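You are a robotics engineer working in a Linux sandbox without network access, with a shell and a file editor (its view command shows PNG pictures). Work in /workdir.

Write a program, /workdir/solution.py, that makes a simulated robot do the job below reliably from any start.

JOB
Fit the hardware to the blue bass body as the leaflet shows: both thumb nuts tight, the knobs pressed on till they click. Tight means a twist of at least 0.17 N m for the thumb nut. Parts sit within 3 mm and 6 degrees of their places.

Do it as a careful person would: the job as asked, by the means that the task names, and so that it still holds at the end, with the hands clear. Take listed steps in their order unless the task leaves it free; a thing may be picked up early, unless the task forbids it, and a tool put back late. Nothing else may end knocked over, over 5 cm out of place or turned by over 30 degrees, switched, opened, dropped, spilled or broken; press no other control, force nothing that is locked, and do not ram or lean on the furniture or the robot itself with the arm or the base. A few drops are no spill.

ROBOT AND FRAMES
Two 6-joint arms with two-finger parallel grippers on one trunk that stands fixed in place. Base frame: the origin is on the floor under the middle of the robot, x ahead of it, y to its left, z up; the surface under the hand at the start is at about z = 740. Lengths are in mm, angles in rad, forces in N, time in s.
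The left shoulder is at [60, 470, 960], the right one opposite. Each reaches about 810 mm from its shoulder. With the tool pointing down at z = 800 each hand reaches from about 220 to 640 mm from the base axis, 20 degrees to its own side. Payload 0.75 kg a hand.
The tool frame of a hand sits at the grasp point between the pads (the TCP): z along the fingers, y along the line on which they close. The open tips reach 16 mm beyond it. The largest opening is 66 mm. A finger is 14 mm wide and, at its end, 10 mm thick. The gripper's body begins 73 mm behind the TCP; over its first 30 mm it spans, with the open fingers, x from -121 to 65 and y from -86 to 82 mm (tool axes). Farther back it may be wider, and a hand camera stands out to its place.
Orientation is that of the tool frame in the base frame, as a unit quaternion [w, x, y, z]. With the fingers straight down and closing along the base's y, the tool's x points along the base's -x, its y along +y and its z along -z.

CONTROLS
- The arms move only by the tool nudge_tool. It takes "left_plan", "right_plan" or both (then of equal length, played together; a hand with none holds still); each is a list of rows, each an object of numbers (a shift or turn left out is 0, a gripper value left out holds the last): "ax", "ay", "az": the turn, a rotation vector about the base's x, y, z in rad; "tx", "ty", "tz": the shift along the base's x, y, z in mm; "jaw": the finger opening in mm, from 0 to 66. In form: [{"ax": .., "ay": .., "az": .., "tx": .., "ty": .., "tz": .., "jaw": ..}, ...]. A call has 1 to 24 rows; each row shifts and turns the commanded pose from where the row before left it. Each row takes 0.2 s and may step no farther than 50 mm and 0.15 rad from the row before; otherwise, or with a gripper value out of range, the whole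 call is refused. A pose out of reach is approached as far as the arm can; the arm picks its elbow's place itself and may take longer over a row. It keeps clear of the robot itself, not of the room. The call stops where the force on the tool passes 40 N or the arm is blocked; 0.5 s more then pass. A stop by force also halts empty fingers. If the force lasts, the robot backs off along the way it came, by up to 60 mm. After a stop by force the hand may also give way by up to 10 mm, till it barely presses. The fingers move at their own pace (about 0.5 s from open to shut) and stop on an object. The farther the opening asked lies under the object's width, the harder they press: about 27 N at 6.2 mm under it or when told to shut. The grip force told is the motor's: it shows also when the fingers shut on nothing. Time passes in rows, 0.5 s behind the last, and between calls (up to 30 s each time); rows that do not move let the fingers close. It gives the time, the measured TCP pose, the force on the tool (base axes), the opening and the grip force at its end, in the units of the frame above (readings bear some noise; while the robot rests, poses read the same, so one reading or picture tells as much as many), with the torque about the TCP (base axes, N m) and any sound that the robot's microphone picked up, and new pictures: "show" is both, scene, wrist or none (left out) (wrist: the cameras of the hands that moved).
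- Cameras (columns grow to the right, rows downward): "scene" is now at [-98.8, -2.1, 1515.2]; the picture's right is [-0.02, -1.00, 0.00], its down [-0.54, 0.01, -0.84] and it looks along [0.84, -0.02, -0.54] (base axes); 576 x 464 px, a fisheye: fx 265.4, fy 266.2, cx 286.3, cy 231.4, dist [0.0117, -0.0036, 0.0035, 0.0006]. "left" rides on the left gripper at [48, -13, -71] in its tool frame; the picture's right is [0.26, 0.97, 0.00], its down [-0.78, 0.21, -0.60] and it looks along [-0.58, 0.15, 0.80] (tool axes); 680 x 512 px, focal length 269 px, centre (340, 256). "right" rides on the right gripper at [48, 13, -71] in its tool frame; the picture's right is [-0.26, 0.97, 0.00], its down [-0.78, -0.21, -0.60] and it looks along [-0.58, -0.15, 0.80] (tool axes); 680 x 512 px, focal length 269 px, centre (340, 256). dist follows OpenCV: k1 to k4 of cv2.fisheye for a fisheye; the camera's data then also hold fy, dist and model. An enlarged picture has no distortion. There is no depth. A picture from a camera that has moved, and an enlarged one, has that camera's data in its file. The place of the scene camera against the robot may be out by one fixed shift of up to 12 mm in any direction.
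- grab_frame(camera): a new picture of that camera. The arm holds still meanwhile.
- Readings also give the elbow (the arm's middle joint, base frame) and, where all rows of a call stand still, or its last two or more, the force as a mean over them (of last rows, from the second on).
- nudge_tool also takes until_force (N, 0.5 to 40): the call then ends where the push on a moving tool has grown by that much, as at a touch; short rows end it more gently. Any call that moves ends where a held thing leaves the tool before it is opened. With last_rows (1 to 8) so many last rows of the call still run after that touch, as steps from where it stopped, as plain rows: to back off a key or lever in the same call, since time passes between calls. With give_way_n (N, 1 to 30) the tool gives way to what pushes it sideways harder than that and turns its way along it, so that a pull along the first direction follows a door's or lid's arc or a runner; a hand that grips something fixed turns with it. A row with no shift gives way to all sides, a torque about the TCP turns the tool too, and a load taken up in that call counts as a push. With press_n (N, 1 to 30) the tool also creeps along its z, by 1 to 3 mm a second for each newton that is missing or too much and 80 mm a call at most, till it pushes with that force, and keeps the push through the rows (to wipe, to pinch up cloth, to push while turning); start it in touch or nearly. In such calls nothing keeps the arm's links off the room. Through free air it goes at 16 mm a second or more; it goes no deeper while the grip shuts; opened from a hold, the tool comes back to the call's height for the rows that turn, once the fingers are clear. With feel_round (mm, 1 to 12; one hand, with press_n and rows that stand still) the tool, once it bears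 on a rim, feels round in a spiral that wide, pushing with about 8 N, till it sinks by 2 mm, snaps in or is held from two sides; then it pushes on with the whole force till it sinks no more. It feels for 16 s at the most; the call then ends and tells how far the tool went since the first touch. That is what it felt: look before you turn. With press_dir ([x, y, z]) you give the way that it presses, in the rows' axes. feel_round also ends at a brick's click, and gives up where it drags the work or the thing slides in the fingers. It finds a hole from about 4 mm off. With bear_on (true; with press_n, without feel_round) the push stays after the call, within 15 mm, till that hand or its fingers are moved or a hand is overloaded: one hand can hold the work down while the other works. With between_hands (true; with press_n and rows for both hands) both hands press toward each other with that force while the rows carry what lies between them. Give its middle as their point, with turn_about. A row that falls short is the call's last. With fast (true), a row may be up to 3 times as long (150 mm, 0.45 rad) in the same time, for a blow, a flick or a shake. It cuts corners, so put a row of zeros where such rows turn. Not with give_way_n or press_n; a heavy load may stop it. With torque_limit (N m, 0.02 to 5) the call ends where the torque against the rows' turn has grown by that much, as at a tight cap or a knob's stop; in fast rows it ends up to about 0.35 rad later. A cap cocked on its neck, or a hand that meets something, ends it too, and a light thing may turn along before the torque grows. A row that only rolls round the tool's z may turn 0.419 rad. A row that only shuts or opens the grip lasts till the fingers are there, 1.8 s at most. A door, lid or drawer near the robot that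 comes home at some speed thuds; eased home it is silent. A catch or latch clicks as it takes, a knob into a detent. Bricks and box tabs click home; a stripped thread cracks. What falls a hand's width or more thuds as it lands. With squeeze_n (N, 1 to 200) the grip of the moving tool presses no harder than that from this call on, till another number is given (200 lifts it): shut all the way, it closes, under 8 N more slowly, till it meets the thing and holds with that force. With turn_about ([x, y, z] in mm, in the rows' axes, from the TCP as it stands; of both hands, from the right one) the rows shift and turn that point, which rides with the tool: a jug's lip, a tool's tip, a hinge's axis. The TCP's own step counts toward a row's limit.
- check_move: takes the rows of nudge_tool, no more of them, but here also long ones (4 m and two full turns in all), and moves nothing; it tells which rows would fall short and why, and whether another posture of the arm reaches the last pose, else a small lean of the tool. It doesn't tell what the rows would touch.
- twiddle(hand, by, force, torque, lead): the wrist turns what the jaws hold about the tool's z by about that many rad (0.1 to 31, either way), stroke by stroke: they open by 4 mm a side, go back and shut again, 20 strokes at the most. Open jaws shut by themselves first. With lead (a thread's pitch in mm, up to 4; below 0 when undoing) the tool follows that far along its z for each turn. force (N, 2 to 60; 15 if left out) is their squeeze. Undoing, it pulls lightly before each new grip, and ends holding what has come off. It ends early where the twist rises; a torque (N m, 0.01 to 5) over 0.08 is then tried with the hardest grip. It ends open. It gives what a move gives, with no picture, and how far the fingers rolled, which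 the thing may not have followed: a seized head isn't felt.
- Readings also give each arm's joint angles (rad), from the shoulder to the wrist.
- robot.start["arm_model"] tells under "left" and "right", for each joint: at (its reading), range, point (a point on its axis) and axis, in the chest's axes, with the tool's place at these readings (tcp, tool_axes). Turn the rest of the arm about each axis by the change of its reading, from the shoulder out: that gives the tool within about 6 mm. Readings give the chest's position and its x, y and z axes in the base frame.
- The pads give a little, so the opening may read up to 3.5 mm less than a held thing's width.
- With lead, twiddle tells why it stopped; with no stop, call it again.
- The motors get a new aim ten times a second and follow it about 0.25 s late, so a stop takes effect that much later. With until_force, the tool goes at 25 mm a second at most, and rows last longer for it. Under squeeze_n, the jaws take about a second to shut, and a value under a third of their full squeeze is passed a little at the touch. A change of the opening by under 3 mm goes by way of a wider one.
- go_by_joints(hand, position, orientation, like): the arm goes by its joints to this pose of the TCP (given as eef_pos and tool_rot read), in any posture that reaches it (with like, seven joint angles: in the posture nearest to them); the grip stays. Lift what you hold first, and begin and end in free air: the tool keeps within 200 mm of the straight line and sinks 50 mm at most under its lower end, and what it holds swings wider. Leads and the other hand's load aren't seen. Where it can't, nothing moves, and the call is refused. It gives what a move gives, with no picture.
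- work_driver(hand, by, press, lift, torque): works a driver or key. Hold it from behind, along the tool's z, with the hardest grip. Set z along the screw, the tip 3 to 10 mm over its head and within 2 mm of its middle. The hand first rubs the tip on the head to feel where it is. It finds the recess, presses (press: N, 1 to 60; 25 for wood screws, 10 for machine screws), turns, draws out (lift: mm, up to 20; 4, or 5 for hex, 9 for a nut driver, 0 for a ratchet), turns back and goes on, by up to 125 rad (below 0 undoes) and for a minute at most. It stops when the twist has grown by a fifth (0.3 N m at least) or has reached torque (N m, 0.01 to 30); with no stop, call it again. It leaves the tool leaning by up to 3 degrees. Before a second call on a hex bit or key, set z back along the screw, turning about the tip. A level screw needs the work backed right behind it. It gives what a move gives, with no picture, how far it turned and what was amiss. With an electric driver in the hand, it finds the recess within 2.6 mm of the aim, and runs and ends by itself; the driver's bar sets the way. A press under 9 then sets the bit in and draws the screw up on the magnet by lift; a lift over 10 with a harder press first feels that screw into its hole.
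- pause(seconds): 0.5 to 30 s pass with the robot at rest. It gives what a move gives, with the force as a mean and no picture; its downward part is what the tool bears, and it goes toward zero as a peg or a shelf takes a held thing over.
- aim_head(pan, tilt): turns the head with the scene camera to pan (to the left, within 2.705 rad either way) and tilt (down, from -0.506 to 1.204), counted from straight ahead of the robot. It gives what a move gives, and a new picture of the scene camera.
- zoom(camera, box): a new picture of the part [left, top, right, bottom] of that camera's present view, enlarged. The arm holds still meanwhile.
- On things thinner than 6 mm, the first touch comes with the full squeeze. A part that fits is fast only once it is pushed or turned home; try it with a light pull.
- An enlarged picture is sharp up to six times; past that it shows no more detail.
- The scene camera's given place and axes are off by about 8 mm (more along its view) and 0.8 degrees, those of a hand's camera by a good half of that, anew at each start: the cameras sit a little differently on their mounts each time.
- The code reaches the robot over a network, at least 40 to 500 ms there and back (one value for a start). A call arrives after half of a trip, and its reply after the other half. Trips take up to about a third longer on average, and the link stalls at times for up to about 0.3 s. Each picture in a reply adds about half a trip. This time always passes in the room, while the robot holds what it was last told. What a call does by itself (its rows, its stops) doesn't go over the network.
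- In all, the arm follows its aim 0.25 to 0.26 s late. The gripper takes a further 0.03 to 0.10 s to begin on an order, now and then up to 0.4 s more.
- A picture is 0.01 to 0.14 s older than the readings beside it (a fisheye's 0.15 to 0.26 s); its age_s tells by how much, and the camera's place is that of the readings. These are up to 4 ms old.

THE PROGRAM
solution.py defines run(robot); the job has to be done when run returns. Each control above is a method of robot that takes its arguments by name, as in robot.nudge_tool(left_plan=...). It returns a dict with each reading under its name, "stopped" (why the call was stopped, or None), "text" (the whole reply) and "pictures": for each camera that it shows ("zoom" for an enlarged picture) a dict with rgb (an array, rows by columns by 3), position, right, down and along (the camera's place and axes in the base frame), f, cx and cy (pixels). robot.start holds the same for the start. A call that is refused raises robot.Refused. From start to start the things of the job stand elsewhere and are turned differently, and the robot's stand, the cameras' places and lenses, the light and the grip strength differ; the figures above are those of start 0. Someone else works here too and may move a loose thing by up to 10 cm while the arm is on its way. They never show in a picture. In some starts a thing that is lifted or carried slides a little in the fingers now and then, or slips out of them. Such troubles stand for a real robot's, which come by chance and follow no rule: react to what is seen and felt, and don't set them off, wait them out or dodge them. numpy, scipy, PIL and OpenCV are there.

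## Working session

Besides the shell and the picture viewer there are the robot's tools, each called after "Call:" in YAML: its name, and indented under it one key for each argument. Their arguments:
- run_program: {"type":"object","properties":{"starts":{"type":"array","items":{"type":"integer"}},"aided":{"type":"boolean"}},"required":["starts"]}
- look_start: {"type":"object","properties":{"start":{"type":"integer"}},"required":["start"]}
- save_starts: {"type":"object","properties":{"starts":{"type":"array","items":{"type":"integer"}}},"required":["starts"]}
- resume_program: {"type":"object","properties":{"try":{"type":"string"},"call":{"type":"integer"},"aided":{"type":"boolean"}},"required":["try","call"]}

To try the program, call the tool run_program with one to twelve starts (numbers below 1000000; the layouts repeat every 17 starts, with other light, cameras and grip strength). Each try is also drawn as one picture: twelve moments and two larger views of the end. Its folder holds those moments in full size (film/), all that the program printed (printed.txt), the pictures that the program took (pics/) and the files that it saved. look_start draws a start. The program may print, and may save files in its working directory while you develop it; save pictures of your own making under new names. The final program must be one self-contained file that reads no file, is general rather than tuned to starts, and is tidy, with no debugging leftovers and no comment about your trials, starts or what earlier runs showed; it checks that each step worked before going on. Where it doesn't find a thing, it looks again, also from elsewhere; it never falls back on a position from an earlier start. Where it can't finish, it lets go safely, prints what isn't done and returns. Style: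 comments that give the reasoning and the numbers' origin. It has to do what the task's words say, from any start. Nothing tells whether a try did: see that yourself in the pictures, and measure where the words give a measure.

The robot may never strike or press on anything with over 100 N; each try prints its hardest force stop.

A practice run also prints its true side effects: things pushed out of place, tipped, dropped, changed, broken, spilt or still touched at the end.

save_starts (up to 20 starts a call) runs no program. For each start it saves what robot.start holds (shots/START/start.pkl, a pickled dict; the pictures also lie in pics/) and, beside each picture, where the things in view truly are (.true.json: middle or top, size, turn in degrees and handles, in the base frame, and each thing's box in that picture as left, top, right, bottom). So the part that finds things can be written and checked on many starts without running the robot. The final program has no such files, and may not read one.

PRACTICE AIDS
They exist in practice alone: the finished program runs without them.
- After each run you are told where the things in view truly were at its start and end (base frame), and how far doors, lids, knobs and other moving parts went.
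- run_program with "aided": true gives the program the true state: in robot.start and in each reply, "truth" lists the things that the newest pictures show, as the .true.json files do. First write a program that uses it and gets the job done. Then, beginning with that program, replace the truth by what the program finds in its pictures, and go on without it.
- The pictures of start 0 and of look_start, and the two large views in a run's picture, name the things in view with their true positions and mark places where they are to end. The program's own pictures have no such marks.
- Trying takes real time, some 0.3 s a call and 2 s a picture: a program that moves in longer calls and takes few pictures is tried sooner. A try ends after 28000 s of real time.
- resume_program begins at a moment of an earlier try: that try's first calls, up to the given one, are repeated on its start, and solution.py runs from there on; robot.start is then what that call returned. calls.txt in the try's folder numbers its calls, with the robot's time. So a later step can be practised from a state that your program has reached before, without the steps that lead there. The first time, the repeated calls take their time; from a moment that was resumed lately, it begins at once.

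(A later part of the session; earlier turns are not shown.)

```bash
cd /workdir && cat src/85_fetch.py
```

```text
# ---------------------------------------------------------------------------
# Fetching the parts
# ---------------------------------------------------------------------------

class Handling(Searching):
    def sight_part(self, arm, part):
        """Gives a loose part's pose as it is seen from right above it."""
        kind, view = part.kind, self.rig.look(arm, part.points(), 10)
        guesses = [part.T] + [part.T @ turn_about(kind.middle, (0, 0, np.pi))] * (kind.turns == 1)
        upright = 0.3 if lie_of(part.T) else 1.5  # a bare outline, without the top's marks, tells the height badly
        fits = [Fit([view], kind.shape, T, kind.doubt(T, 4, upright, 0.5 + 0.2 * lean_of(T), 3)) for T in guesses]
        note("hover", kind.name, [round(float(fit.support), 2) for fit in fits], fits[0].count, tw(inverse(part.T) @ fits[0].T)); draw(fits[0], [view], "hover_" + kind.name)  #dev
        if self.convincing(fits[-1]) and fits[-1].support > fits[0].support + 0.04:
            part.T = self.settled(kind, fits[-1].T)
            raise Trouble("it lies the other way round")
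        if not self.convincing(fits[0]):
            self.lose(part)
            raise Trouble("it is no longer where it was")
        return fits[0].T

    def lose(self, part):
        self.loose.remove(part)
        self.last_seen = [part.middle()]

    @contextlib.contextmanager
    def noting_blocks(self, T):
        """If the hand is blocked on its way to T, later plans shun that pose."""
        try:
            yield
        except Blocked:
            self.blocked.append(T)
            raise

    def reach_for(self, arm, part, start, opening):
        """Lowers the fingers to a pose in the part's frame, as the part is seen from above; gives that pose."""
        self.update()
        self.travel(arm, raised(part.T @ start, HOVER))
        T = self.sight_part(arm, part) @ start
        with self.noting_blocks(T):
            self.rig.approach(arm, raised(T, np.ptp(part.points()[:, 2])), tolerance(2, 5, 2, 2), step=15, jaw=opening)
            self.rig.approach(arm, T, tolerance(0.9, 1, 1, 1.2), PAD, step=5)
        note("grip at", deg6(arm.error(T, PAD)))  #dev
        return T

    def pick(self, arm, part, grip):
        kind, rig = part.kind, self.rig
        T = self.reach_for(arm, part, grip.start, grip.opening)
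        self.lose(part)
        rig.set_jaw(arm, 0, squeeze_n=FULL)
        note("width", arm.width, arm.grip)  #dev
        if not grip.width - 3.5 < arm.width < grip.span + 2.5:
            raise Trouble(f"the fingers missed the {kind.name}")
        # Shutting squares and centres the part between the fingers, but doesn't move it along them.
        part.arm, part.grip, part.T = arm, grip, inverse(grip.T)
        part.T[[0, 2], 3] += (inverse(arm.tool()) @ T)[[0, 2]] @ np.r_[PAD, 1] - PAD[[0, 2]]
        self.held = part
        self.update()
        rig.line(arm, raised(T, 35), 10)

    def gripping(self):
        return self.held is not None and self.held.arm.width > 0.6 * self.held.grip.width

    def check_hold(self):
        """Sees how the part lies in the fingers now, and tells whether that could be made out.
        It may have slid along the pads, or turned about the line between them."""
        part, arm = self.held, self.held.arm
        if not self.gripping():
            raise Trouble(f"the {part.kind.name} has left the fingers")
        view = self.rig.look(arm, apply(arm.tool(), part.points()), 12)
        view.camera = arm.mount
        to_part, fits = adjoint(inverse(part.T) @ pose(PAD - (0, 0, 4))), []
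        for mm, degrees in ((1.2, 1.5), (4, 9)):
            cov = to_part @ spread((mm, 0.6, mm), (degrees / 3, degrees, degrees / 3)) @ to_part.T
            fits.append(Fit([view], part.kind.shape, part.T, cov))
            note("held", part.kind.name, fits[-1].support, fits[-1].count, tw(inverse(part.T) @ fits[-1].T), arm.width); draw(fits[-1], [view], "held%d" % mm)  #dev
        fit = self.likelier(*fits)
        if self.convincing(fit):
            part.T = fit.T
        return self.convincing(fit)

    def let_go(self):
        arm = self.held.arm
        self.rig.relax(arm)
        self.held = None
        self.rig.set_jaw(arm, min(OPEN, arm.width + 6), squeeze_n=FULL)
        self.rig.lift(arm, 25)

    def set_down(self, place):
        part, arm = self.held, self.held.arm
        self.travel(arm, raised(place @ part.grip.landing @ inverse(part.T), 35))
        seen = self.check_hold()
        T = place @ part.grip.landing @ inverse(part.T)
        with self.noting_blocks(T):
            self.rig.approach(arm, raised(T, 4 if seen else 15), tolerance(2, 1.5, 1.5, 2), part.T[:3, 3])
            self.rig.line(arm, raised(T, -1.5), 2, free=False)
        note("set down", deg6(arm.error(T, part.T[:3, 3])))  #dev
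        if not self.gripping():
            raise Trouble(f"the {part.kind.name} has left the fingers")
        now = arm.tool() @ part.T
        self.last_seen.insert(0, apply(now, part.kind.middle))
        self.let_go()
        if seen and np.allclose(part.grip.landing, np.eye(4)):
            self.last_seen = []
            self.adopt(Part(part.kind, flat_pose(*now[:2, 3], place[2, 3], yaw_of(now))))

    def put_away(self):
        """Sets the held part down on a free place, so that it can be taken anew."""
        part, options = self.held, []
        for place in itertools.islice(self.planner.free_places(part.kind, (part.arm, self.rig.right)), 600):
            options.append(self.planner.placing(part.arm, part.kind, part.grip, place, part.T))
            if options[-1][0] < 5 + self.whim + len(options) / 20:
                break
        cost, end = min(options, key=lambda option: option[0], default=(np.inf, None))
        if cost == np.inf:
            raise Trouble(f"there is no room to set the {part.kind.name} down")
        self.set_down(end)

    def shove(self, part):
        """Pushes a part that can't be gripped where it lies to where it can, or else farthest from there."""
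        kind, rig, options, ends = part.kind, self.rig, [], {}
        self.update(without=part)
        for arm in rig.arms:
            for cost, start, opening, shift in self.planner.shoves(arm, kind, part.T):
                if tuple(shift) not in ends:
                    picks = [self.planner.picks(hand, pose(shift) @ part.T, any_grips(kind, part.T)) for hand in rig.arms]
                    ends[tuple(shift)] = min([found[0][0] for found in picks if found] + [35 - np.linalg.norm(shift) / 6])
                cost += ends[tuple(shift)] + np.linalg.norm(shift) / 30 + self.whim * RANDOM.random()
                options.append((cost, arm, start, opening, shift))
        if not options:
            raise Trouble(f"the {kind.name} can be neither gripped nor pushed")
        _, arm, start, opening, shift = min(options, key=lambda option: option[0])
        note("shove", _, arm.side, shift, opening)  #dev
        T = self.reach_for(arm, part, start, opening)
        self.lose(part)
        self.last_seen.insert(0, part.middle() + shift)
        rig.line(arm, pose(shift) @ T, 4, free=False)
        rig.line(arm, pose(shift - 6 * unit(shift)) @ T, 4, free=False)
        rig.lift(arm, 40)

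    def fetch(self, seat):
        """Gets a part for a seat into the right hand, or a step nearer to that; the nearest
        comes first, since one that has gone astray may be in the way."""
        goal = self.body @ seat.release()
        parts = [part for part in self.loose if part.kind is seat.kind]
        parts.sort(key=lambda part: np.linalg.norm(part.middle() - goal[:3, 3]))
        if not any(self.bring(part, goal) for part in parts):
            self.shove(parts[0])

    def bring(self, part, goal):
        """A part that the right hand can't take in a grip that suits its seat is first set
        down where it can. Tells whether there was a way."""
        kind, right, lie = part.kind, self.rig.right, lie_of(part.T)
        self.update(without=part)
        fitting = self.planner.fitting_grips(right, kind, goal)
        direct = [] if lie else self.planner.picks(right, part.T, fitting)
        note("direct", kind.name, tw(part.T), fitting[0][0] if fitting else None, direct[0][0] if direct else None)  #dev
        if not direct or direct[0][0] > fitting[0][0] + 6 + self.whim:
            options = [(arm, self.planner.picks(arm, part.T, any_grips(kind, part.T))) for arm in self.rig.arms]
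            for arm, picks in sorted(options, key=lambda option: option[1][0][0] if option[1] else np.inf):
                cost, grip, place = self.planner.relay(arm, kind, picks, right, fitting)
                if cost < (direct[0][0] if direct else np.inf):
                    note("relay", arm.side, cost, picks[0][0], tw(place), "tilt", np.degrees(grip.tilt), "lands", tilt_of(grip.landing), lie_of(grip.rests))  #dev
                    self.pick(arm, part, grip)
                    self.set_down(place)
                    return True
        if direct:
            self.pick(right, part, direct[0][1])
        return bool(direct)
```

```bash
cd /workdir && cat src/87_fit.py
```

```text
# ---------------------------------------------------------------------------
# Fitting the parts
# ---------------------------------------------------------------------------

STROKE = 2.6  # the wrist rolls this far either way (rad); its ends are at 3.05


def next_aim(misses):
    """Where a seat most likely lies, as a shift from where it is seen, after some misses.
    The pictures err by about 0.8 mm, and the seats leave a part about 0.7 mm a side."""
    aims = corners(np.arange(-3, 3.1, 0.2), np.arange(-3, 3.1, 0.2), [0])
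    odds = np.exp(-0.5 * np.sum(aims ** 2, 1) / 0.8 ** 2)
    for miss in misses:
        odds *= 1 - 0.9 * np.exp(-0.5 * np.sum((aims - miss)[:, :2] ** 2, 1) / 0.6 ** 2)
    return aims[odds.argmax()]


class Fitting(Handling):
    def offer(self, seat):
        """Holds the part over its seat, and looks at both from there; gives the part's goal."""
        arm, kind, part = self.rig.right, seat.kind, self.held
        end = self.planner.placing(arm, kind, part.grip, self.body @ seat.release())[1]
        seat.turn = seat.turn @ inverse(self.body @ seat.release()) @ end
        if kind is NUT:
            seat.turn = seat.turn @ flat_pose(yaw=arm.joints_for(end @ part.grip.T)[5] + 2.0)
        self.travel(arm, raised(self.body @ seat.pose() @ inverse(part.T), kind.entry + 32))
        body = self.sight_body(arm)
        if seat.base is not None:
            fit = self.fit_seated([self.seat_view(arm, body, seat.base)], seat.base.kind, seat.base.part, 0.6, 0.3, 0.4, 0.4)
            if self.convincing(fit):
                body = body @ fit.T @ inverse(seat.base.part)
        seen = self.check_hold()
        slip = part.T @ part.grip.T
        note("slip", apply(slip, PAD) - PAD, tw(slip)[3:])  #dev
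        if not seen or abs(apply(slip, PAD) - PAD).max() > 3.5 or tilt_of(slip) > (4 if kind is NUT else 10):
            raise Trouble(f"the {kind.name} has slid in the fingers")
        return body @ seat.pose()

    def height(self, goal):
        return (self.rig.right.tool() @ self.held.T)[2, 3] - goal[2, 3]

    def lower(self, goal, height):
        """Lowers the held part toward this height over its goal; gives the height it gets to."""
        self.rig.line(self.rig.right, raised(goal, height) @ inverse(self.held.T), 2, free=False)
        note("lowered", height, rel(self, goal))  #dev
        return self.height(goal)

    def enter(self, goal):
        """Brings the held part into the mouth of its seat; gives the height it gets to. Every joint
        that moves adds a scatter of its own, so the last bit is done by the shoulder alone, and the
        part is first lined up on the arc that this takes."""
        rig, arm, kind = self.rig, self.rig.right, self.held.kind
        point, mouth = self.held.T[:3, 3], raised(goal, kind.entry)
        arc = arm.leverage(point)[:, 1] / arm.leverage(point)[2, 1]
        T = pose(3.5 * arc[:3]) @ turn_about(mouth[:3, 3], 3.5 * arc[3:]) @ mouth @ inverse(self.held.T)
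        off_arc = np.eye(6) - np.outer(arc - np.eye(6)[2], np.eye(6)[2])
        turn = min(1.2, np.degrees(0.9 / kind.size[0])) if kind.turns else 10
        rig.approach(arm, T, tolerance(0.45, 1.5, 0.9, turn) @ off_arc, point)
        note("lined up", deg6(off_arc @ arm.error(T, point)))  #dev
        for depth in (4, 6.5):  # a sticking shoulder falls short by up to 4 mm; 6.5 mm on a rim press with 10 N
            if self.height(goal) > kind.entry - 1.5:
                self.swing_to(goal, kind.entry - depth)
                note("dipped", rel(self, goal))  #dev
        return self.height(goal)

    def swing_to(self, goal, height):
        arm = self.rig.right
        self.rig.follow(arm, [arm.swung(height - self.height(goal), self.held.T[:3, 3])], free=False, pace=0.004)

    def insert(self, goal):
        """Tells whether the held part goes into its seat, or comes to bear on the rim."""
        kind = self.held.kind
        bottom = kind.entry - kind.depth
        return self.enter(goal) < kind.entry - 1.5 and self.lower(goal, bottom - 2) < bottom + min(3, kind.depth / 2)

    def press_on(self, goal):
        """Pushes a knob down its shaft till it clicks: that takes 7 N, and it gets up to 20. One
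        that has reached the bottom is never drawn up again, as it would take the plate along."""
        clicks = self.rig.clicks
        if self.enter(goal) > KNOB.entry - 1.5:
            return False
        for lead in range(0, 16, 4):
            self.lower(goal, -lead)
            note("knob", Tap.calls[-1][2]["right_ft_force"] if len(Tap.calls) > 1 else 0, self.rig.clicks)  #dev
            if self.rig.clicks > clicks:
                return True
        return self.height(goal) < 2

    def nut_pose(self, goal, hold, roll):
        """Joint angles, with this roll of the wrist, at which the point `hold` of the upright
        tool is at the goal."""
        arm = self.rig.right
        q = np.r_[arm.q[:5], roll]
        for _ in range(2):
            axes = tool_axes(yaw_of(arm.tool(np.r_[q[:5], roll])) + np.pi)
            q = arm.joints_for(pose(goal[:3, 3] - axes @ hold, axes), q, easy=False)
            if q is None:
                raise Trouble("the stud is out of reach")
        return q

    def roll(self, goal, hold, angle, **options):
        arm = self.rig.right
        path = [self.nut_pose(goal, hold, roll) for roll in np.linspace(arm.q[5], angle, 5)[1:]]
        return self.rig.follow(arm, path, free=False, pace=0.29, fast=True, **options)

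    def start_thread(self, goal):
        """Sets a nut on its stud and gives it most of a turn; tells whether it then holds against a pull."""
        self.enter(goal)
        try:
            self.roll(raised(goal, self.height(goal) - 1.5), self.held.T[:3, 3], STROKE, heavy=True)
            before = self.height(goal)
            note("first stroke", rel(self, goal))  #dev
            self.swing_to(goal, before + 5)
            note("pulled", rel(self, goal))  #dev
        except Trouble:
            return True  # it may be on the thread, so it is let go and looked at, not pulled off
        return self.height(goal) < before + 2.5

    def fit(self, seat):
        arm, kind = self.rig.right, seat.kind
        way = {NUT: self.start_thread, KNOB: self.press_on}.get(kind, self.insert)
        misses, clicks = [], self.rig.clicks
        for _ in range(10):
            goal = self.offer(seat)
            checkpoint(self, "offered " + kind.name) if not misses else None  #dev
            aim = next_aim(misses)
            if way(pose(aim) @ goal):
                seat.filled, seat.fast, self.last_seen = True, kind is KNOB and self.rig.clicks > clicks, []
                note("IN", kind.name, len(misses))  #dev
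                return self.let_go()
            # It has met the rim somewhere between the aim and where the push has left it.
            misses.append((aim + (arm.tool() @ self.held.T - goal)[:3, 3]) / 2)
            if self.height(goal) < kind.entry - 2:
                self.lower(goal, kind.entry)
            self.swing_to(goal, kind.entry + 5)
        raise Trouble("it doesn't go into its seat")

    def examine(self, seat, default=None):
        """Looks at a seat from two sides; gives the pose of the part there, if it is made out."""
        arm, kind, views = self.rig.right, seat.kind, []
        poses = self.planner.viewpoints(arm, apply(self.body @ seat.pose(), kind.middle), 150)
        poses = list(itertools.islice(poses, 14 if kind is SADDLE else 7))
        if not poses:
            raise Trouble(f"the {kind.name} can't be looked at")
        for T in max(itertools.product(poses, poses), key=lambda pair: np.linalg.norm((pair[0] - pair[1])[:3, :3] @ GAZE)):
            self.travel(arm, T)
            views.append(self.seat_view(arm, self.sight_body(arm), seat))
        guess = self.perch(seat, views) if kind is SADDLE else seat.pose()
        fit = self.likelier(*[self.fit_seated(views, kind, guess, mm, mm, turn, turn) for mm, turn in ((1, 1.5), (4, 6))])
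        return fit.T if self.convincing(fit) else default

    @staticmethod
    def perch(seat, views):
        """A saddle may perch on a rib, with a side or an end, and have its top nearly in place
        all the same. Each view is tried on its own for that, as they differ by as much."""
        def support(T):
            return np.mean([Fit([view], SADDLE.shape, T, SADDLE.doubt(T, 1.3, 0.7, 1, 1.5)).support for view in views])

        turns = np.radians([(19, 0, 0), (-19, 0, 0), (0, 11, 0), (0, -11, 0)])
        perched = max((raised(seat.pose(), 2.1) @ turn_about(SADDLE.middle, turn) for turn in turns), key=support)
        note("perch", support(seat.pose()), support(perched), tw(inverse(seat.pose()) @ perched)[3:])  #dev
        return perched if support(perched) > support(seat.pose()) + 0.04 else seat.pose()
```

```bash
cd /workdir && cat src/30_things.py src/70_plan.py
```

```text
# ---------------------------------------------------------------------------
# What the hand, the body and the parts look like (mm, measured in enlarged pictures)
# ---------------------------------------------------------------------------

TIP = 16.0  # the fingertips reach this far beyond the TCP


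def finger_edges(width):
    """The three straight edges that outline each fingertip in the hand's own camera."""
    lines = [((-0.6, 0.0, TIP), (7.4, 0.04, TIP), (0, 1, -1)),
             ((8.34, 2.7, TIP - 1), (11.44, 9.16, TIP - 16), (0, -1, 0)),
             ((-1.98, 0.08, TIP - 1), (-17.78, 4.53, TIP - 45), (0, 1, 0))]
    rows = np.vstack([segment(a, b, inward, DARKER, step) for (a, b, inward), step in zip(lines, (0.7, 1.0, 2.5))])
    rows[:, 1] += width / 2
    return Shape(marks=[rows, rows * np.r_[np.tile((1, -1, 1), 3), 1, 1, 1]])


def finger_pieces(width):
    """Convex pieces that cover the fingers as the hand's camera sees them."""
    tip = [(-1.6, -0.2, TIP), (8.4, -0.2, TIP), (8.2, 2, TIP), (-1.6, 2, TIP)]
    blade = tip + [(13.5, 2.4, -10), (13.5, 13, -10), (-11, 13, -10), (-29, 7.4, -60), (-29, 34, -60), (13, 7.4, -60)]
    knuckle = [(13, 3, -10), (13.5, 13, -10), (23, 6, -45), (23, 31, -44), (23, 8, -58), (22, 40, -53),
               (-29, 8, -58), (-29, 34, -58)]
    return [(np.array(piece, float) + (0, width / 2, 0)) * (1, side, 1) for piece in (blade, knuckle) for side in (1, -1)]


def lattice(xs, ys, zs, step=11.0):
    """Points that cover the faces of a box."""
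    points = corners(*[np.linspace(a, b, int(np.ceil((b - a) / step)) + 1) for a, b in (xs, ys, zs)])
    return points[((points == points.min(0)) | (points == points.max(0))).any(1)]


# The hand in the tool's frame: the fingers' rail, the two cameras, the arm of the big one, the wrist.
HAND = np.vstack([lattice((-33, 33), (-86, 86), (-102, -73)), lattice((38, 66), (-27, 27), (-92, -62)),
                  lattice((-121, -58), (-28, 28), (-145, -90)), lattice((-70, -20), (-14, 14), (-130, -98)),
                  lattice((-32, 28), (-30, 30), (-200, -98), 20)])
PAD = np.array([3.5, 0, TIP])  # the middle of the fingertips, which are 10 mm wide there


def finger_points(width):
    """Points over both fingers, which widen from the tip to the knuckle."""
    tip, knuckle = corners((-1.5, 3.5, 8.5), (0, 5, 10), [TIP]), corners((-29, -4, 22), (7, 20, 34), [-60])
    finger = np.vstack([tip + (knuckle - tip) * share for share in np.r_[0:0.7:0.05, 0.7:1.01:0.1]])
    return np.vstack([(finger + (0, width / 2, 0)) * (1, side, 1) for side in (1, -1)])


# The body's frame: the origin is on its face, amid the pocket of the rear pickup; x points
# across the strings to the controls, y toward the neck. The pockets are those of the two
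# pickups, the controls and the battery: x, y, size in x, size in y, depth.
POCKETS = [(0, 0, 90.5, 39.6, 12.3), (0, 90, 90.5, 39.6, 12.3),
           (100, 8, 25.55, 95.4, 19.2), (100, -69.6, 27.85, 50.85, 19.2)]
NECK_POCKET = (0, 192, 64, 80, 16)
BODY_HEIGHT = 42.0
BODY_OUTLINE = np.array([
    (0, -140), (50, -140), (100, -131), (135, -105), (155, -70), (162, -30), (158, 5), (140, 50), (118, 92),
    (111, 122), (118, 165), (127, 208), (122, 240), (108, 252), (94, 240), (82, 206), (65, 194), (48, 202),
    (36, 214), (30, 230), (-32, 237), (-55, 234), (-73, 244), (-83, 268), (-86, 305), (-94, 327), (-106, 332),
    (-120, 320), (-131, 280), (-131, 222), (-114, 165), (-107, 130), (-114, 92), (-140, 42), (-156, 5),
    (-160, -25), (-152, -65), (-128, -103), (-90, -127), (-50, -137)]) @ np.eye(2, 3)
PEGS = [(-55, -76), (55, -76), (-82, 27), (-82, 63)]  # studs and pins, up to 12.4 high


def pocket_edges(pocket):
    x, y, a, b, _ = pocket
    return rectangle(x, y, 0, a, b, WARMER, 2.5)


def pocket_corners(pocket, margin=0.0):
    x, y, a, b, _ = pocket
    return (x, y, 0) + np.array([(-1, -1, 0), (1, -1, 0), (1, 1, 0), (-1, 1, 0)]) * (a / 2 + margin, b / 2 + margin, 0)


# The ways a part can lie: upright, on either side, on either end, on its top.
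LIES = [pose(axes=rotation(np.radians(turn)))
        for turn in ((0, 0, 0), (90, 0, 0), (-90, 0, 0), (0, 90, 0), (0, -90, 0), (180, 0, 0))]


def lie_of(T):
    return int(np.argmax([(T @ inverse(lie))[2, 2] for lie in LIES]))


def lean_of(T):
    """By how many degrees a part is off the nearest way to lie flat."""
    return tilt_of(T @ inverse(LIES[lie_of(T)]))


class Kind:
    """A sort of part. Its frame has the origin in its underside and x along its length.

    box: from x, to x, from y, to y, height. turns: how many turns about z leave it as it
    looks (0 for a round part). colour: brass, dark or light. The fingers close along the
    axis `across` round the point `hold`, whose z is the height of their tips. It meets
    the rim or the pins of its seat `entry` above it, and the hand takes it `depth` further."""

    def __init__(self, name, shape, box, turns, colour, across, hold, entry, depth):
        self.name, self.shape, self.turns, self.colour = name, shape, turns, colour
        self.low, self.high = np.array([box[0], box[2], 0.0]), np.array([box[1], box[3], box[4]], float)
        self.middle, self.size = (self.low + self.high) / 2, self.high - self.low
        self.points = lattice(*zip(self.low, self.high))
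        self.across, self.hold, self.width = across, np.array(hold, float), self.size[across]
        self.entry, self.depth = entry, depth

    def resting(self, turn):
        """The part turned so, with its middle over the origin and its lowest point at z = 0."""
        x, y, _ = apply(turn, self.middle)
        return flat_pose(-x, -y, -apply(turn, self.points)[:, 2].min()) @ turn

    def doubt(self, T, across, upright, tilt, turn):
        """Covariance of a part's pose T, from its standard deviations in the level and the vertical."""
        up = T[2, :3] ** 2
        return spread(across + (upright - across) * up, (tilt + (turn - tilt) * up) * (1, 1, 1 if self.turns else 0.01))


BRIDGE = Kind("bridge", Shape(  # its marks are the two holes and the ribs round the saddles' wells
    [block((-68.25, 68.25), (-32.1, 23.9), (0, 4.5), 0.5), block((-39.4, 39.4), (-32.1, -28.3), (3, 14.6), 0.7)],
    [circle(x, 0, 4.5, 3.75, count=28) for x in (-55, 55)]
    + [segment((-38, y, 8.7), (38, y, 8.7), (0, 1, 0), step=3) for y in (-15.15, -12.85, 11.15, 13.45)]
    + [segment((x + s, -11, 8.7), (x + s, 9, 8.7), (1, 0, 0), step=3) for x in range(-38, 39, 19) for s in (-1.25, 1.25)]),
    (-68.25, 68.25, -32.1, 23.9, 14.6), 1, "light", 1, (0, -4.1, 1.4), 10.7, 10.7)
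NUT = Kind("thumb nut", Shape([turned([(12, 4.4), (12, 14), (11.1, 15)]), turned([(8.4, 0), (8.4, 4.4)])],
                              [circle(0, 0, 15, 3.3, DARKER, 20), circle(0, 0, 15, 11.1, count=48)], 1.8),
           (-12, 12, -12, 12, 15), 0, "brass", 1, (0, 0, 7.0), 6.2, 1.5)
SADDLE = Kind("saddle", Shape([block((-11, 11), (-7.5, 7.5), (0, 15), 1)],
                              [segment((-9, y, 15), (9, y, 15), (0, -y, 0), DARKER, 1) for y in (-1, 1)], 1.0),
              (-11, 11, -7.5, 7.5, 15), 2, "brass", 0, (0, 0, 7.5), 4.5, 4.5)
PICKUP = Kind("pickup", Shape([block((-44.5, 44.5), (-19, 19), (0, 25), 3)],
                              [circle(x, y, 25, 3.67, LIGHTER, 12) for x in (-28.5, -9.5, 9.5, 28.5) for y in (-8, 8)], 2.0),
              (-44.5, 44.5, -19, 19, 25), 2, "dark", 1, (0, 0, 14.0), 12.3, 12.3)
REST = Kind("thumb rest", Shape([block((-30, 30), (-8, 8), (0, 15), 0.4)], [circle(x, 0, 15, 3, DARKER) for x in (-18, 18)]),
            (-30, 30, -8, 8, 15), 2, "light", 1, (0, 0, 4.0), 12.4, 12.4)
BATTERY = Kind("battery", Shape(  # its marks are the white end and the strokes of the lettering "9V"
    [block((-24, 21), (-13, 13), (0, 17), 1.2)],
    [segment((a, -y, 17), (b, y, 17), (inward, 0, 0), LIGHTER, 1)
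     for a, b, y, inward in ((7.45, 7.45, 11, 1), (-3.95, -6.0, 7, 1), (0, 1.85, 7, -1), (-10.3, -10.3, 4, -1))]),
    (-24, 24, -13, 13, 17), 1, "light", 1, (-1.5, 0, 10.0), 19.2, 7.5)
PLATE = Kind("control plate", Shape(  # only the three shafts tell its ends apart, so they are sampled densely
    [np.vstack([turned([(19.7, 14.8), (19.7, 16)], x) for x in (-35, 95)])]
    + [turned([(3, 18.5), (3, 30.2), (2.2, 31)], x, count=16) for x in (-35, 0, 35)], step=(1.5, 0.5, 0.5, 0.5)),
    (-55, 115, -19.7, 19.7, 31), 1, "light", 1, (17, 0, 10.8), 14.8, 8.8)
KNOB = Kind("knob", Shape([turned([(9.85, 0), (9.85, 15), (8.45, 17.3), (5.5, 18.5), (0, 19)])], step=0.8),
            (-9.85, 9.85, -9.85, 9.85, 19), 0, "dark", 1, (0, 0, 4.5), 12.0, 12.0)


class Seat:
    """Where a part belongs, in the frame of the part it sits on (`base`) or of the body.
    `part` is the pose, in the body's frame, at which the part was found once it was fitted;
    `filled` tells that a part was let go there, `fast` that it was tightened or clicked on."""

    def __init__(self, kind, x, y, z, degrees=0.0, base=None):
        self.kind, self.base, self.part = kind, base, None
        self.filled = self.fast = False
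        self.place, self.turn = flat_pose(x, y, z, np.radians(degrees)), np.eye(4)

    def pose(self):
        return (np.eye(4) if self.base is None else self.base.known()) @ self.place @ self.turn

    def known(self):
        """Where the part is, as well as that is known."""
        return self.pose() if self.part is None else self.part

    def release(self):
        """Where the hand lets go of the part."""
        return raised(self.pose(), self.kind.entry - self.kind.depth)

    def holds(self, T):
        """Whether a part at T is on the seat: within the task's 3 mm and 6 degrees, less what
        the pictures may err by. They tell its height least well, and it can't be under its seat;
        a nut may stand anywhere on its stud."""
        error = inverse(self.pose()) @ T
        shift = apply(error, self.kind.middle) - self.kind.middle
        shift[2] -= np.clip(shift[2], -2.5, NUT.entry if self.kind is NUT else 1)
        turn = np.degrees(wrap(yaw_of(error), 2 * np.pi / self.kind.turns)) if self.kind.turns else 0
        return np.linalg.norm(shift) < 2.3 and np.hypot(tilt_of(error), turn) < 5


def leaflet():
    """The seats in the order of the leaflet's steps 2 to 9."""
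    bridge, plate = Seat(BRIDGE, 0, -76, 0), Seat(PLATE, 100, 8, -14.8, -90)
    return [bridge, Seat(NUT, -55, -76, 4.5), Seat(NUT, 55, -76, 4.5),
            *[Seat(SADDLE, x, -0.85, 4.5, 90, bridge) for x in (-28.5, -9.5, 9.5, 28.5)],
            Seat(PICKUP, 0, 0, -12.3), Seat(PICKUP, 0, 90, -12.3), Seat(REST, -82, 45, 0, 90),
            Seat(BATTERY, 100, -69.6, -19.2, -90), plate, *[Seat(KNOB, x, 0, 19, 0, plate) for x in (-35, 0, 35)]]


# ---------------------------------------------------------------------------
# Planning grips and routes
# ---------------------------------------------------------------------------

HOVER = 55.0  # from this high over a grip the camera sees the part clear of the fingers
RANDOM = np.random.default_rng(0)
GAZE = unit(np.array([-0.26, 0, 1]))  # the middle of what the open fingers leave in sight (tool axes)
TILTS = np.radians([0, 10, -10, 20, -20, 24, -24, 27, -27, 30, -30, 33, -35, 36, 40])
RIGHTING = (85, 72, 60, 47)  # by so many degrees the hand may turn a part that has fallen over


def alike(kind, T):
    """The poses in which a part looks as it does at T."""
    count = kind.turns or 12
    return [T @ flat_pose(yaw=2 * np.pi * k / count) for k in range(count)]


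class Grip:
    """The fingers come to `start`, open by `opening`, and hold the part at T, shut to `width`.
    Both are poses of the tool in the part's frame; they differ if the fingers come askew and
    turn the part square to them. The lowest corner of their tips is level with `point`. A part
    that lies at `lying` when it is taken is let go at `landing`, and topples from there to `rests`."""

    def __init__(self, point, heading, tilt, skew, width, pad=PAD[0], lying=np.eye(4)):
        # The hold is 4 mm up the pads; leaning lowers a corner of their 10 mm wide tips.
        point = point + np.array([0, 0, 4 * np.cos(tilt) + 5 * abs(np.sin(tilt))])
        self.T, self.start = (inverse(lying) @ pose(point - axes @ (pad, 0, TIP - 4), axes)
                              for axes in (tool_axes(heading, tilt), tool_axes(heading + skew, tilt)))
        self.landing = self.rests = np.eye(4)
        self.width, self.tilt = width, tilt
        self.span = (width + 14 * abs(np.sin(skew))) / np.cos(skew)
        self.opening = min(OPEN, self.span + 12)
        self.cost = 5 * abs(tilt) + 6 * abs(skew)


@functools.cache
def grips(kind, final):
    """The ways to hold an upright part. A final grip is the one that fits it, so it is nearly
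    upright and leaves room for the seat's rim; for a nut it is on the axis of the wrist's roll."""
    rounds = np.radians(np.arange(0, 360, 15))
    if final and kind is NUT:
        return [Grip(kind.hold, heading, 0, 0, kind.width, pad=0.3) for heading in rounds]
    hold = kind.hold if final or kind is PLATE else np.minimum(kind.hold, (99, 99, 5.5))
    found = []
    for across in (0, 1) if kind.turns and not final else [kind.across]:
        width, length = kind.size[across], kind.size[1 - across]
        headings = np.pi / 2 * (1 - across) + np.array([0, np.pi]) if kind.turns else rounds
        # Beyond the diagonal, the fingers would turn the part the wrong way.
        skews = [s for s in np.radians([0, 15, -15, 30, -30, 45, -45]) if abs(s) < np.arctan2(length, width) - 0.15]
        shifts = [k * min(0.3 * length, 20) * np.eye(3)[1 - across] for k in (0, 1, -1)]
        if final or not kind.turns:
            skews, shifts = [0], shifts[:1]
        if not final and kind not in (BRIDGE, PLATE):
            shifts += [shift + (0, 0, 2.5) for shift in shifts] + [np.array([0, 0, kind.size[2] - 2.5 - hold[2]])]
        for heading, tilt, skew, shift in itertools.product(headings, TILTS[:5] if final else TILTS, skews, shifts):
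            grip = Grip(hold + shift, heading, tilt, skew, width)
            grip.cost += 2.5 * np.count_nonzero(shift[:2]) + shift[2]
            if grip.span < OPEN - 8:
                found.append(grip)
    if kind is BRIDGE and not final:
        # Where it lies against something, the fingers still fit into its outer wells, round the ribs.
        for heading, tilt in itertools.product((np.pi / 2, -np.pi / 2), TILTS[:5]):
            grip = Grip((0, -0.85, 5), heading, tilt, 0, 40.5)
            grip.opening, grip.cost = 46.5, grip.cost + 8
            found.append(grip)
    return sorted(found, key=lambda grip: grip.cost)


@functools.cache
def righting_grips(kind, lie, angles=RIGHTING + (0,)):
    """The ways to take a part that has fallen over, and to set it down turned so far toward
    upright that it topples the rest of the way. One on its top gets onto its side first.
    Where there is no room for that, it is only moved, if need be by its very top."""
    lying, found = kind.resting(LIES[lie]), []
    size, on_top = np.ptp(apply(lying, kind.points), axis=0), lie == len(LIES) - 1
    pivots = np.vstack([np.eye(2, 3), -np.eye(2, 3)]) if on_top else [unit(rotation_vector(LIES[lie][:3, :3]))]
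    for pivot, degrees in itertools.product(pivots, angles):
        excess = degrees - np.degrees(np.arctan2(size[:2] @ abs(pivot[1::-1]), size[2]))
        if degrees and excess < 9:
            continue
        landing, rests = (flat_pose(*kind.middle[:2]) @ kind.resting(pose(axes=rotation(-angle * pivot)) @ lying)
                          for angle in np.radians([degrees, 90 * (degrees > 0)]))
        # A round part on its side would be squeezed out by fingers that don't reach below its axis.
        higher = size[2] - (9 if degrees else 2.5) if kind.turns or on_top else size[2] / 2 - 3
        for quarter, tilt, height in itertools.product(range(4), TILTS, (size[2] / 2 - 5, higher)):
            grip = Grip((0, 0, height), quarter * np.pi / 2, tilt, 0, size[1 - quarter % 2], lying=lying)
            grip.landing, grip.rests = landing, rests
            grip.cost += 100 / excess if degrees else 13
            lowest = [apply(landing @ grip.T, points)[:, 2].min() for points in (HAND, finger_points(grip.opening))]
            if grip.span < OPEN - 4 and lowest[0] > 8 and lowest[1] > 0.5:
                found.append(grip)
    return sorted(found, key=lambda grip: grip.cost)


def any_grips(kind, T):
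    """The grips by which a part at T can be moved, with their costs."""
    return [(grip.cost, grip) for grip in (righting_grips(kind, lie_of(T)) if lie_of(T) else grips(kind, False))]


class Planner:
    """A new attempt is to go another way: up to `whim` is added to the grips' costs at random,
    and the poses of the tool that have proved `blocked` are shunned."""

    def __init__(self, bench, body, obstacles, whim, blocked):
        self.bench, self.body, self.obstacles, self.whim, self.blocked = bench, body, obstacles, whim, blocked
        self.rightings = {}

    def strain(self, arm, T, jaw):
        """The cost of working at T: infinite if it can't be done, else growing with a lack of
        room and with an elbow that is nearly straight or a wrist near its end."""
        if not arm.may_reach(T):
            return np.inf
        hand = self.obstacles.around(apply(T, HAND))
        fingers = self.obstacles.beside(apply(T, finger_points(jaw)))
        q = arm.joints_for(T) if hand > 3 and fingers > 1 else None
        if q is None or arm.joints_for(raised(T, HOVER), q) is None:
            return np.inf
        shunned = sum(max(0, 12 - np.linalg.norm((T - other) @ (0, 30, -40, 1)) / 2) for other in self.blocked)
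        cramped = max(0, 22 - hand) / 3 + max(0, 8 - fingers) / 1.5
        return shunned + cramped + 5 * max(0, 0.9 - q[2]) + 2 * max(0, abs(q[5]) - 2.2)

    def picks(self, arm, P, rated):
        """The best of some grips on a part at P. Both lists hold cost and grip, the best first."""
        found = []
        for cost, grip in rated:
            if len(found) >= 16 and cost > found[0][0] + 3:
                break
            cost += self.strain(arm, P @ grip.start, grip.opening) + self.whim * RANDOM.random()
            if cost < np.inf:
                found = sorted(found + [(cost, grip)], key=lambda pick: pick[0])
        return found[:16]

    def righting(self, arm, kind, P):
        """The cost of taking a part at P so as to turn it upright; 30 stands for no way."""
        key = (arm, P.round(2).tobytes())
        if lie_of(P) and key not in self.rightings:
            best = 30
            for grip in righting_grips(kind, lie_of(P), RIGHTING):
                if grip.cost < best:
                    best = min(best, grip.cost + self.strain(arm, P @ grip.start, grip.opening))
            self.rightings[key] = best
        return self.rightings.get(key, 0)

    def placing(self, arm, kind, grip, goal, held=None):
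        """The cost of bringing a part to the goal in this grip, and the turn that suits best.
        `held` is the part's pose in the hand, where that has been seen."""
        tool = grip.landing @ (grip.T if held is None else inverse(held))
        options = [(self.strain(arm, T @ tool, grip.width + 2), T) for T in alike(kind, goal)]
        options = [(cost + (cost < np.inf and self.righting(arm, kind, T @ grip.rests)), T) for cost, T in options]
        return min(options, key=lambda option: option[0])

    def fitting_grips(self, arm, kind, goal):
        """The final grips that can bring a part to its goal, with their costs, the best first."""
        known, rated = {}, []
        for grip in grips(kind, True):
            key = grip if kind.turns else grip.tilt
            if key not in known:
                known[key] = self.placing(arm, kind, grip, goal)[0]
            rated.append((grip.cost + known[key], grip))
        return sorted((pair for pair in rated if pair[0] < np.inf), key=lambda pair: pair[0])

    def free_places(self, kind, arms):
        """Poses for a part on the bare bench or on the body's flat face, those first that have
        most room and that the arms reach with most ease."""
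        grid, obstacles = self.bench.grid, self.obstacles
        face = grid.distance(~grid.polygon(apply(self.body, BODY_OUTLINE), False)) > 14
        for pocket in POCKETS + [NECK_POCKET]:
            face &= ~grid.polygon(apply(self.body, pocket_corners(pocket, 6)))
        ease = np.max([abs(np.linalg.norm(grid.xy - arm.shoulder[:2], axis=2) - 400) for arm in arms], 0)
        spots = []
        for flat, z in ((self.bench.inland > 20, self.bench.level), (face, self.body[2, 3])):
            room = np.minimum(grid.distance(~flat) + 20, obstacles.distances[..., np.searchsorted(obstacles.levels, z + 1)])
            score = np.where(flat & (room > 20) & (ease < 250), ease - 2 * np.minimum(room, 60), np.inf)[::10, ::10]
            spots += [(value, xy, z, flat) for value, xy in zip(score.ravel(), grid.xy[::10, ::10].reshape(-1, 2))
                      if value < np.inf]
        for _, xy, z, flat in sorted(spots, key=lambda spot: spot[0] + 10 * self.whim * RANDOM.random()):
            for degrees in range(0, 360 // kind.turns, 20) if kind.turns else [0]:
                T = flat_pose(*xy, z, np.radians(degrees)) @ kind.resting(np.eye(4))
                under = apply(T, kind.points[kind.points[:, 2] == 0])
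                if flat[grid.index(under)].all() and obstacles.beside(under) > 14:
                    yield T

    def relay(self, arm, kind, picks, fitter, fitting):
        """The cost, grip and place of the best way to set a part down where the fitting arm
        can take it in one of the fitting grips."""
        best, count = (np.inf, None, None), 0
        for place in itertools.islice(self.free_places(kind, (arm, fitter)), 600 if picks else 0):
            onward = self.picks(fitter, place, fitting[:24])
            for cost, grip in picks if onward else ():
                if cost + onward[0][0] < best[0]:
                    placing, end = self.placing(arm, kind, grip, place)
                    best = min(best, (cost + placing + onward[0][0], grip, end), key=lambda option: option[0])
            count += best[0] < np.inf
            if count > (40 if kind.turns else 3):
                break
        return best

    def shoves(self, arm, kind, P):
        """The ways to push a part at P along one of its sides with the edges of both fingers,
        each as cost, the tool's first pose in the part's frame, the opening and the shift."""
        points, middle = apply(P, kind.points), apply(P, kind.middle)
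        core = points - 5 * unit((points - middle) * (1, 1, 0)) + (0, 0, 3)  # it may graze what it lies against
        side = P[:2, np.argmin(abs(P[2, :3]))]
        for heading in np.arctan2(side[1], side[0]) + np.radians(range(0, 360, 90 if kind.turns else 30)):
            ahead, across, _ = rotation((0, 0, heading)).T
            opening = min(36, 0.4 * np.ptp(points @ across))
            tip = middle + ahead * (((points - middle) @ ahead).min() - 13)
            tip[2] = points[:, 2].min() + min(kind.hold[2], 3)
            starts = [pose(tip + (0, 0, 5 * abs(np.sin(tilt))) - axes @ PAD, axes) for tilt in TILTS[:5]
                      for axes in (tool_axes(heading, tilt), tool_axes(heading + np.pi, tilt))]
            for shift in np.outer(range(20, 121, 20), ahead):
                if self.obstacles.beside(core + shift) == 0 or self.bench.inland[self.bench.grid.index(core + shift)].min() < 15:
                    break
                for T in starts:
                    cost = self.strain(arm, T, opening) + self.strain(arm, pose(shift + 8 * ahead) @ T, opening)
                    if cost < np.inf:
                        yield cost + tilt_of(T @ LIES[-1]) / 10, inverse(P) @ T, opening, shift + 8 * ahead

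    def viewpoints(self, arm, target, distance):
        """Poses of the tool from which its camera looks at the target: the steepest first, and
        from farther off where there is no room."""
        bearing = np.arctan2(*(target - arm.shoulder)[1::-1])
        points = np.vstack([HAND, finger_points(OPEN)])
        for stretch, tilt, turn in corners((1, 1.3, 1.7), (0, 20, -20, 35, 50), (0, 45, -45, 90, -90, 135, -135)):
            axes = tool_axes(bearing + np.radians(turn), np.radians(tilt))
            T = pose(target - axes @ (GAZE * distance * stretch + arm.mount[:3, 3]), axes)
            if self.obstacles.around(apply(T, points)) > 25 and arm.joints_for(T) is not None:
                yield T

    def route(self, arm, goal, points):
        """Joint angles that lead to the goal with room round the given points of the tool's
        frame: by as low a way as there is, drawn in toward the robot if need be."""
        end = arm.joints_for(goal, easy=False)
        if end is None:
            raise Trouble("a pose is out of reach")
        home = np.array([340.0, 0.6 * arm.shoulder[1]])
        for room, inward, level in corners((20, 6), (0, 0.35, 0.8), (0, 70, 100, 130, 170, 220, 280, 340)):
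            legs = []
            for T, q in ((arm.tool(), arm.q), (goal, end)):
                rise = max(0, self.bench.level + level - T[2, 3])
                ways = [raised(T, z) for z in np.linspace(0, rise, int(rise / 60) + 2)[1:]]
                ways += [flat_pose(*inward * (home - T[:2, 3])) @ ways[-1]] * int(inward > 0)
                legs.append([arm.joints_for(way, q, easy=False) for way in ways if not np.allclose(way, T, atol=2)])
            path = legs[0] + legs[1][::-1] + [end]
            if all(q is not None for q in path) and self.clear(arm, path, points, room):
                return path
        raise Trouble("no clear route")

    def clear(self, arm, path, points, room):
        """Whether a path keeps this room. Right over a cramped end, it need keep no more than is there."""
        ends = [apply(arm.tool(q), points) for q in (arm.q, path[-1])]
        gaps = [self.obstacles.around(end) - 3 for end in ends]
        for a, b in zip([arm.q] + path, path):
            for q in np.linspace(a, b, int((abs(b - a) / (1, 1, 1, 2, 2, 4)).max() / 0.025) + 2)[1:]:
                now = apply(arm.tool(q), points)
                needed = min(gap + 0.2 * abs(now - end)[:, :2].max() for gap, end in zip(gaps, ends))
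                if self.obstacles.around(now) < min(room, needed):
                    return False
        return True
```

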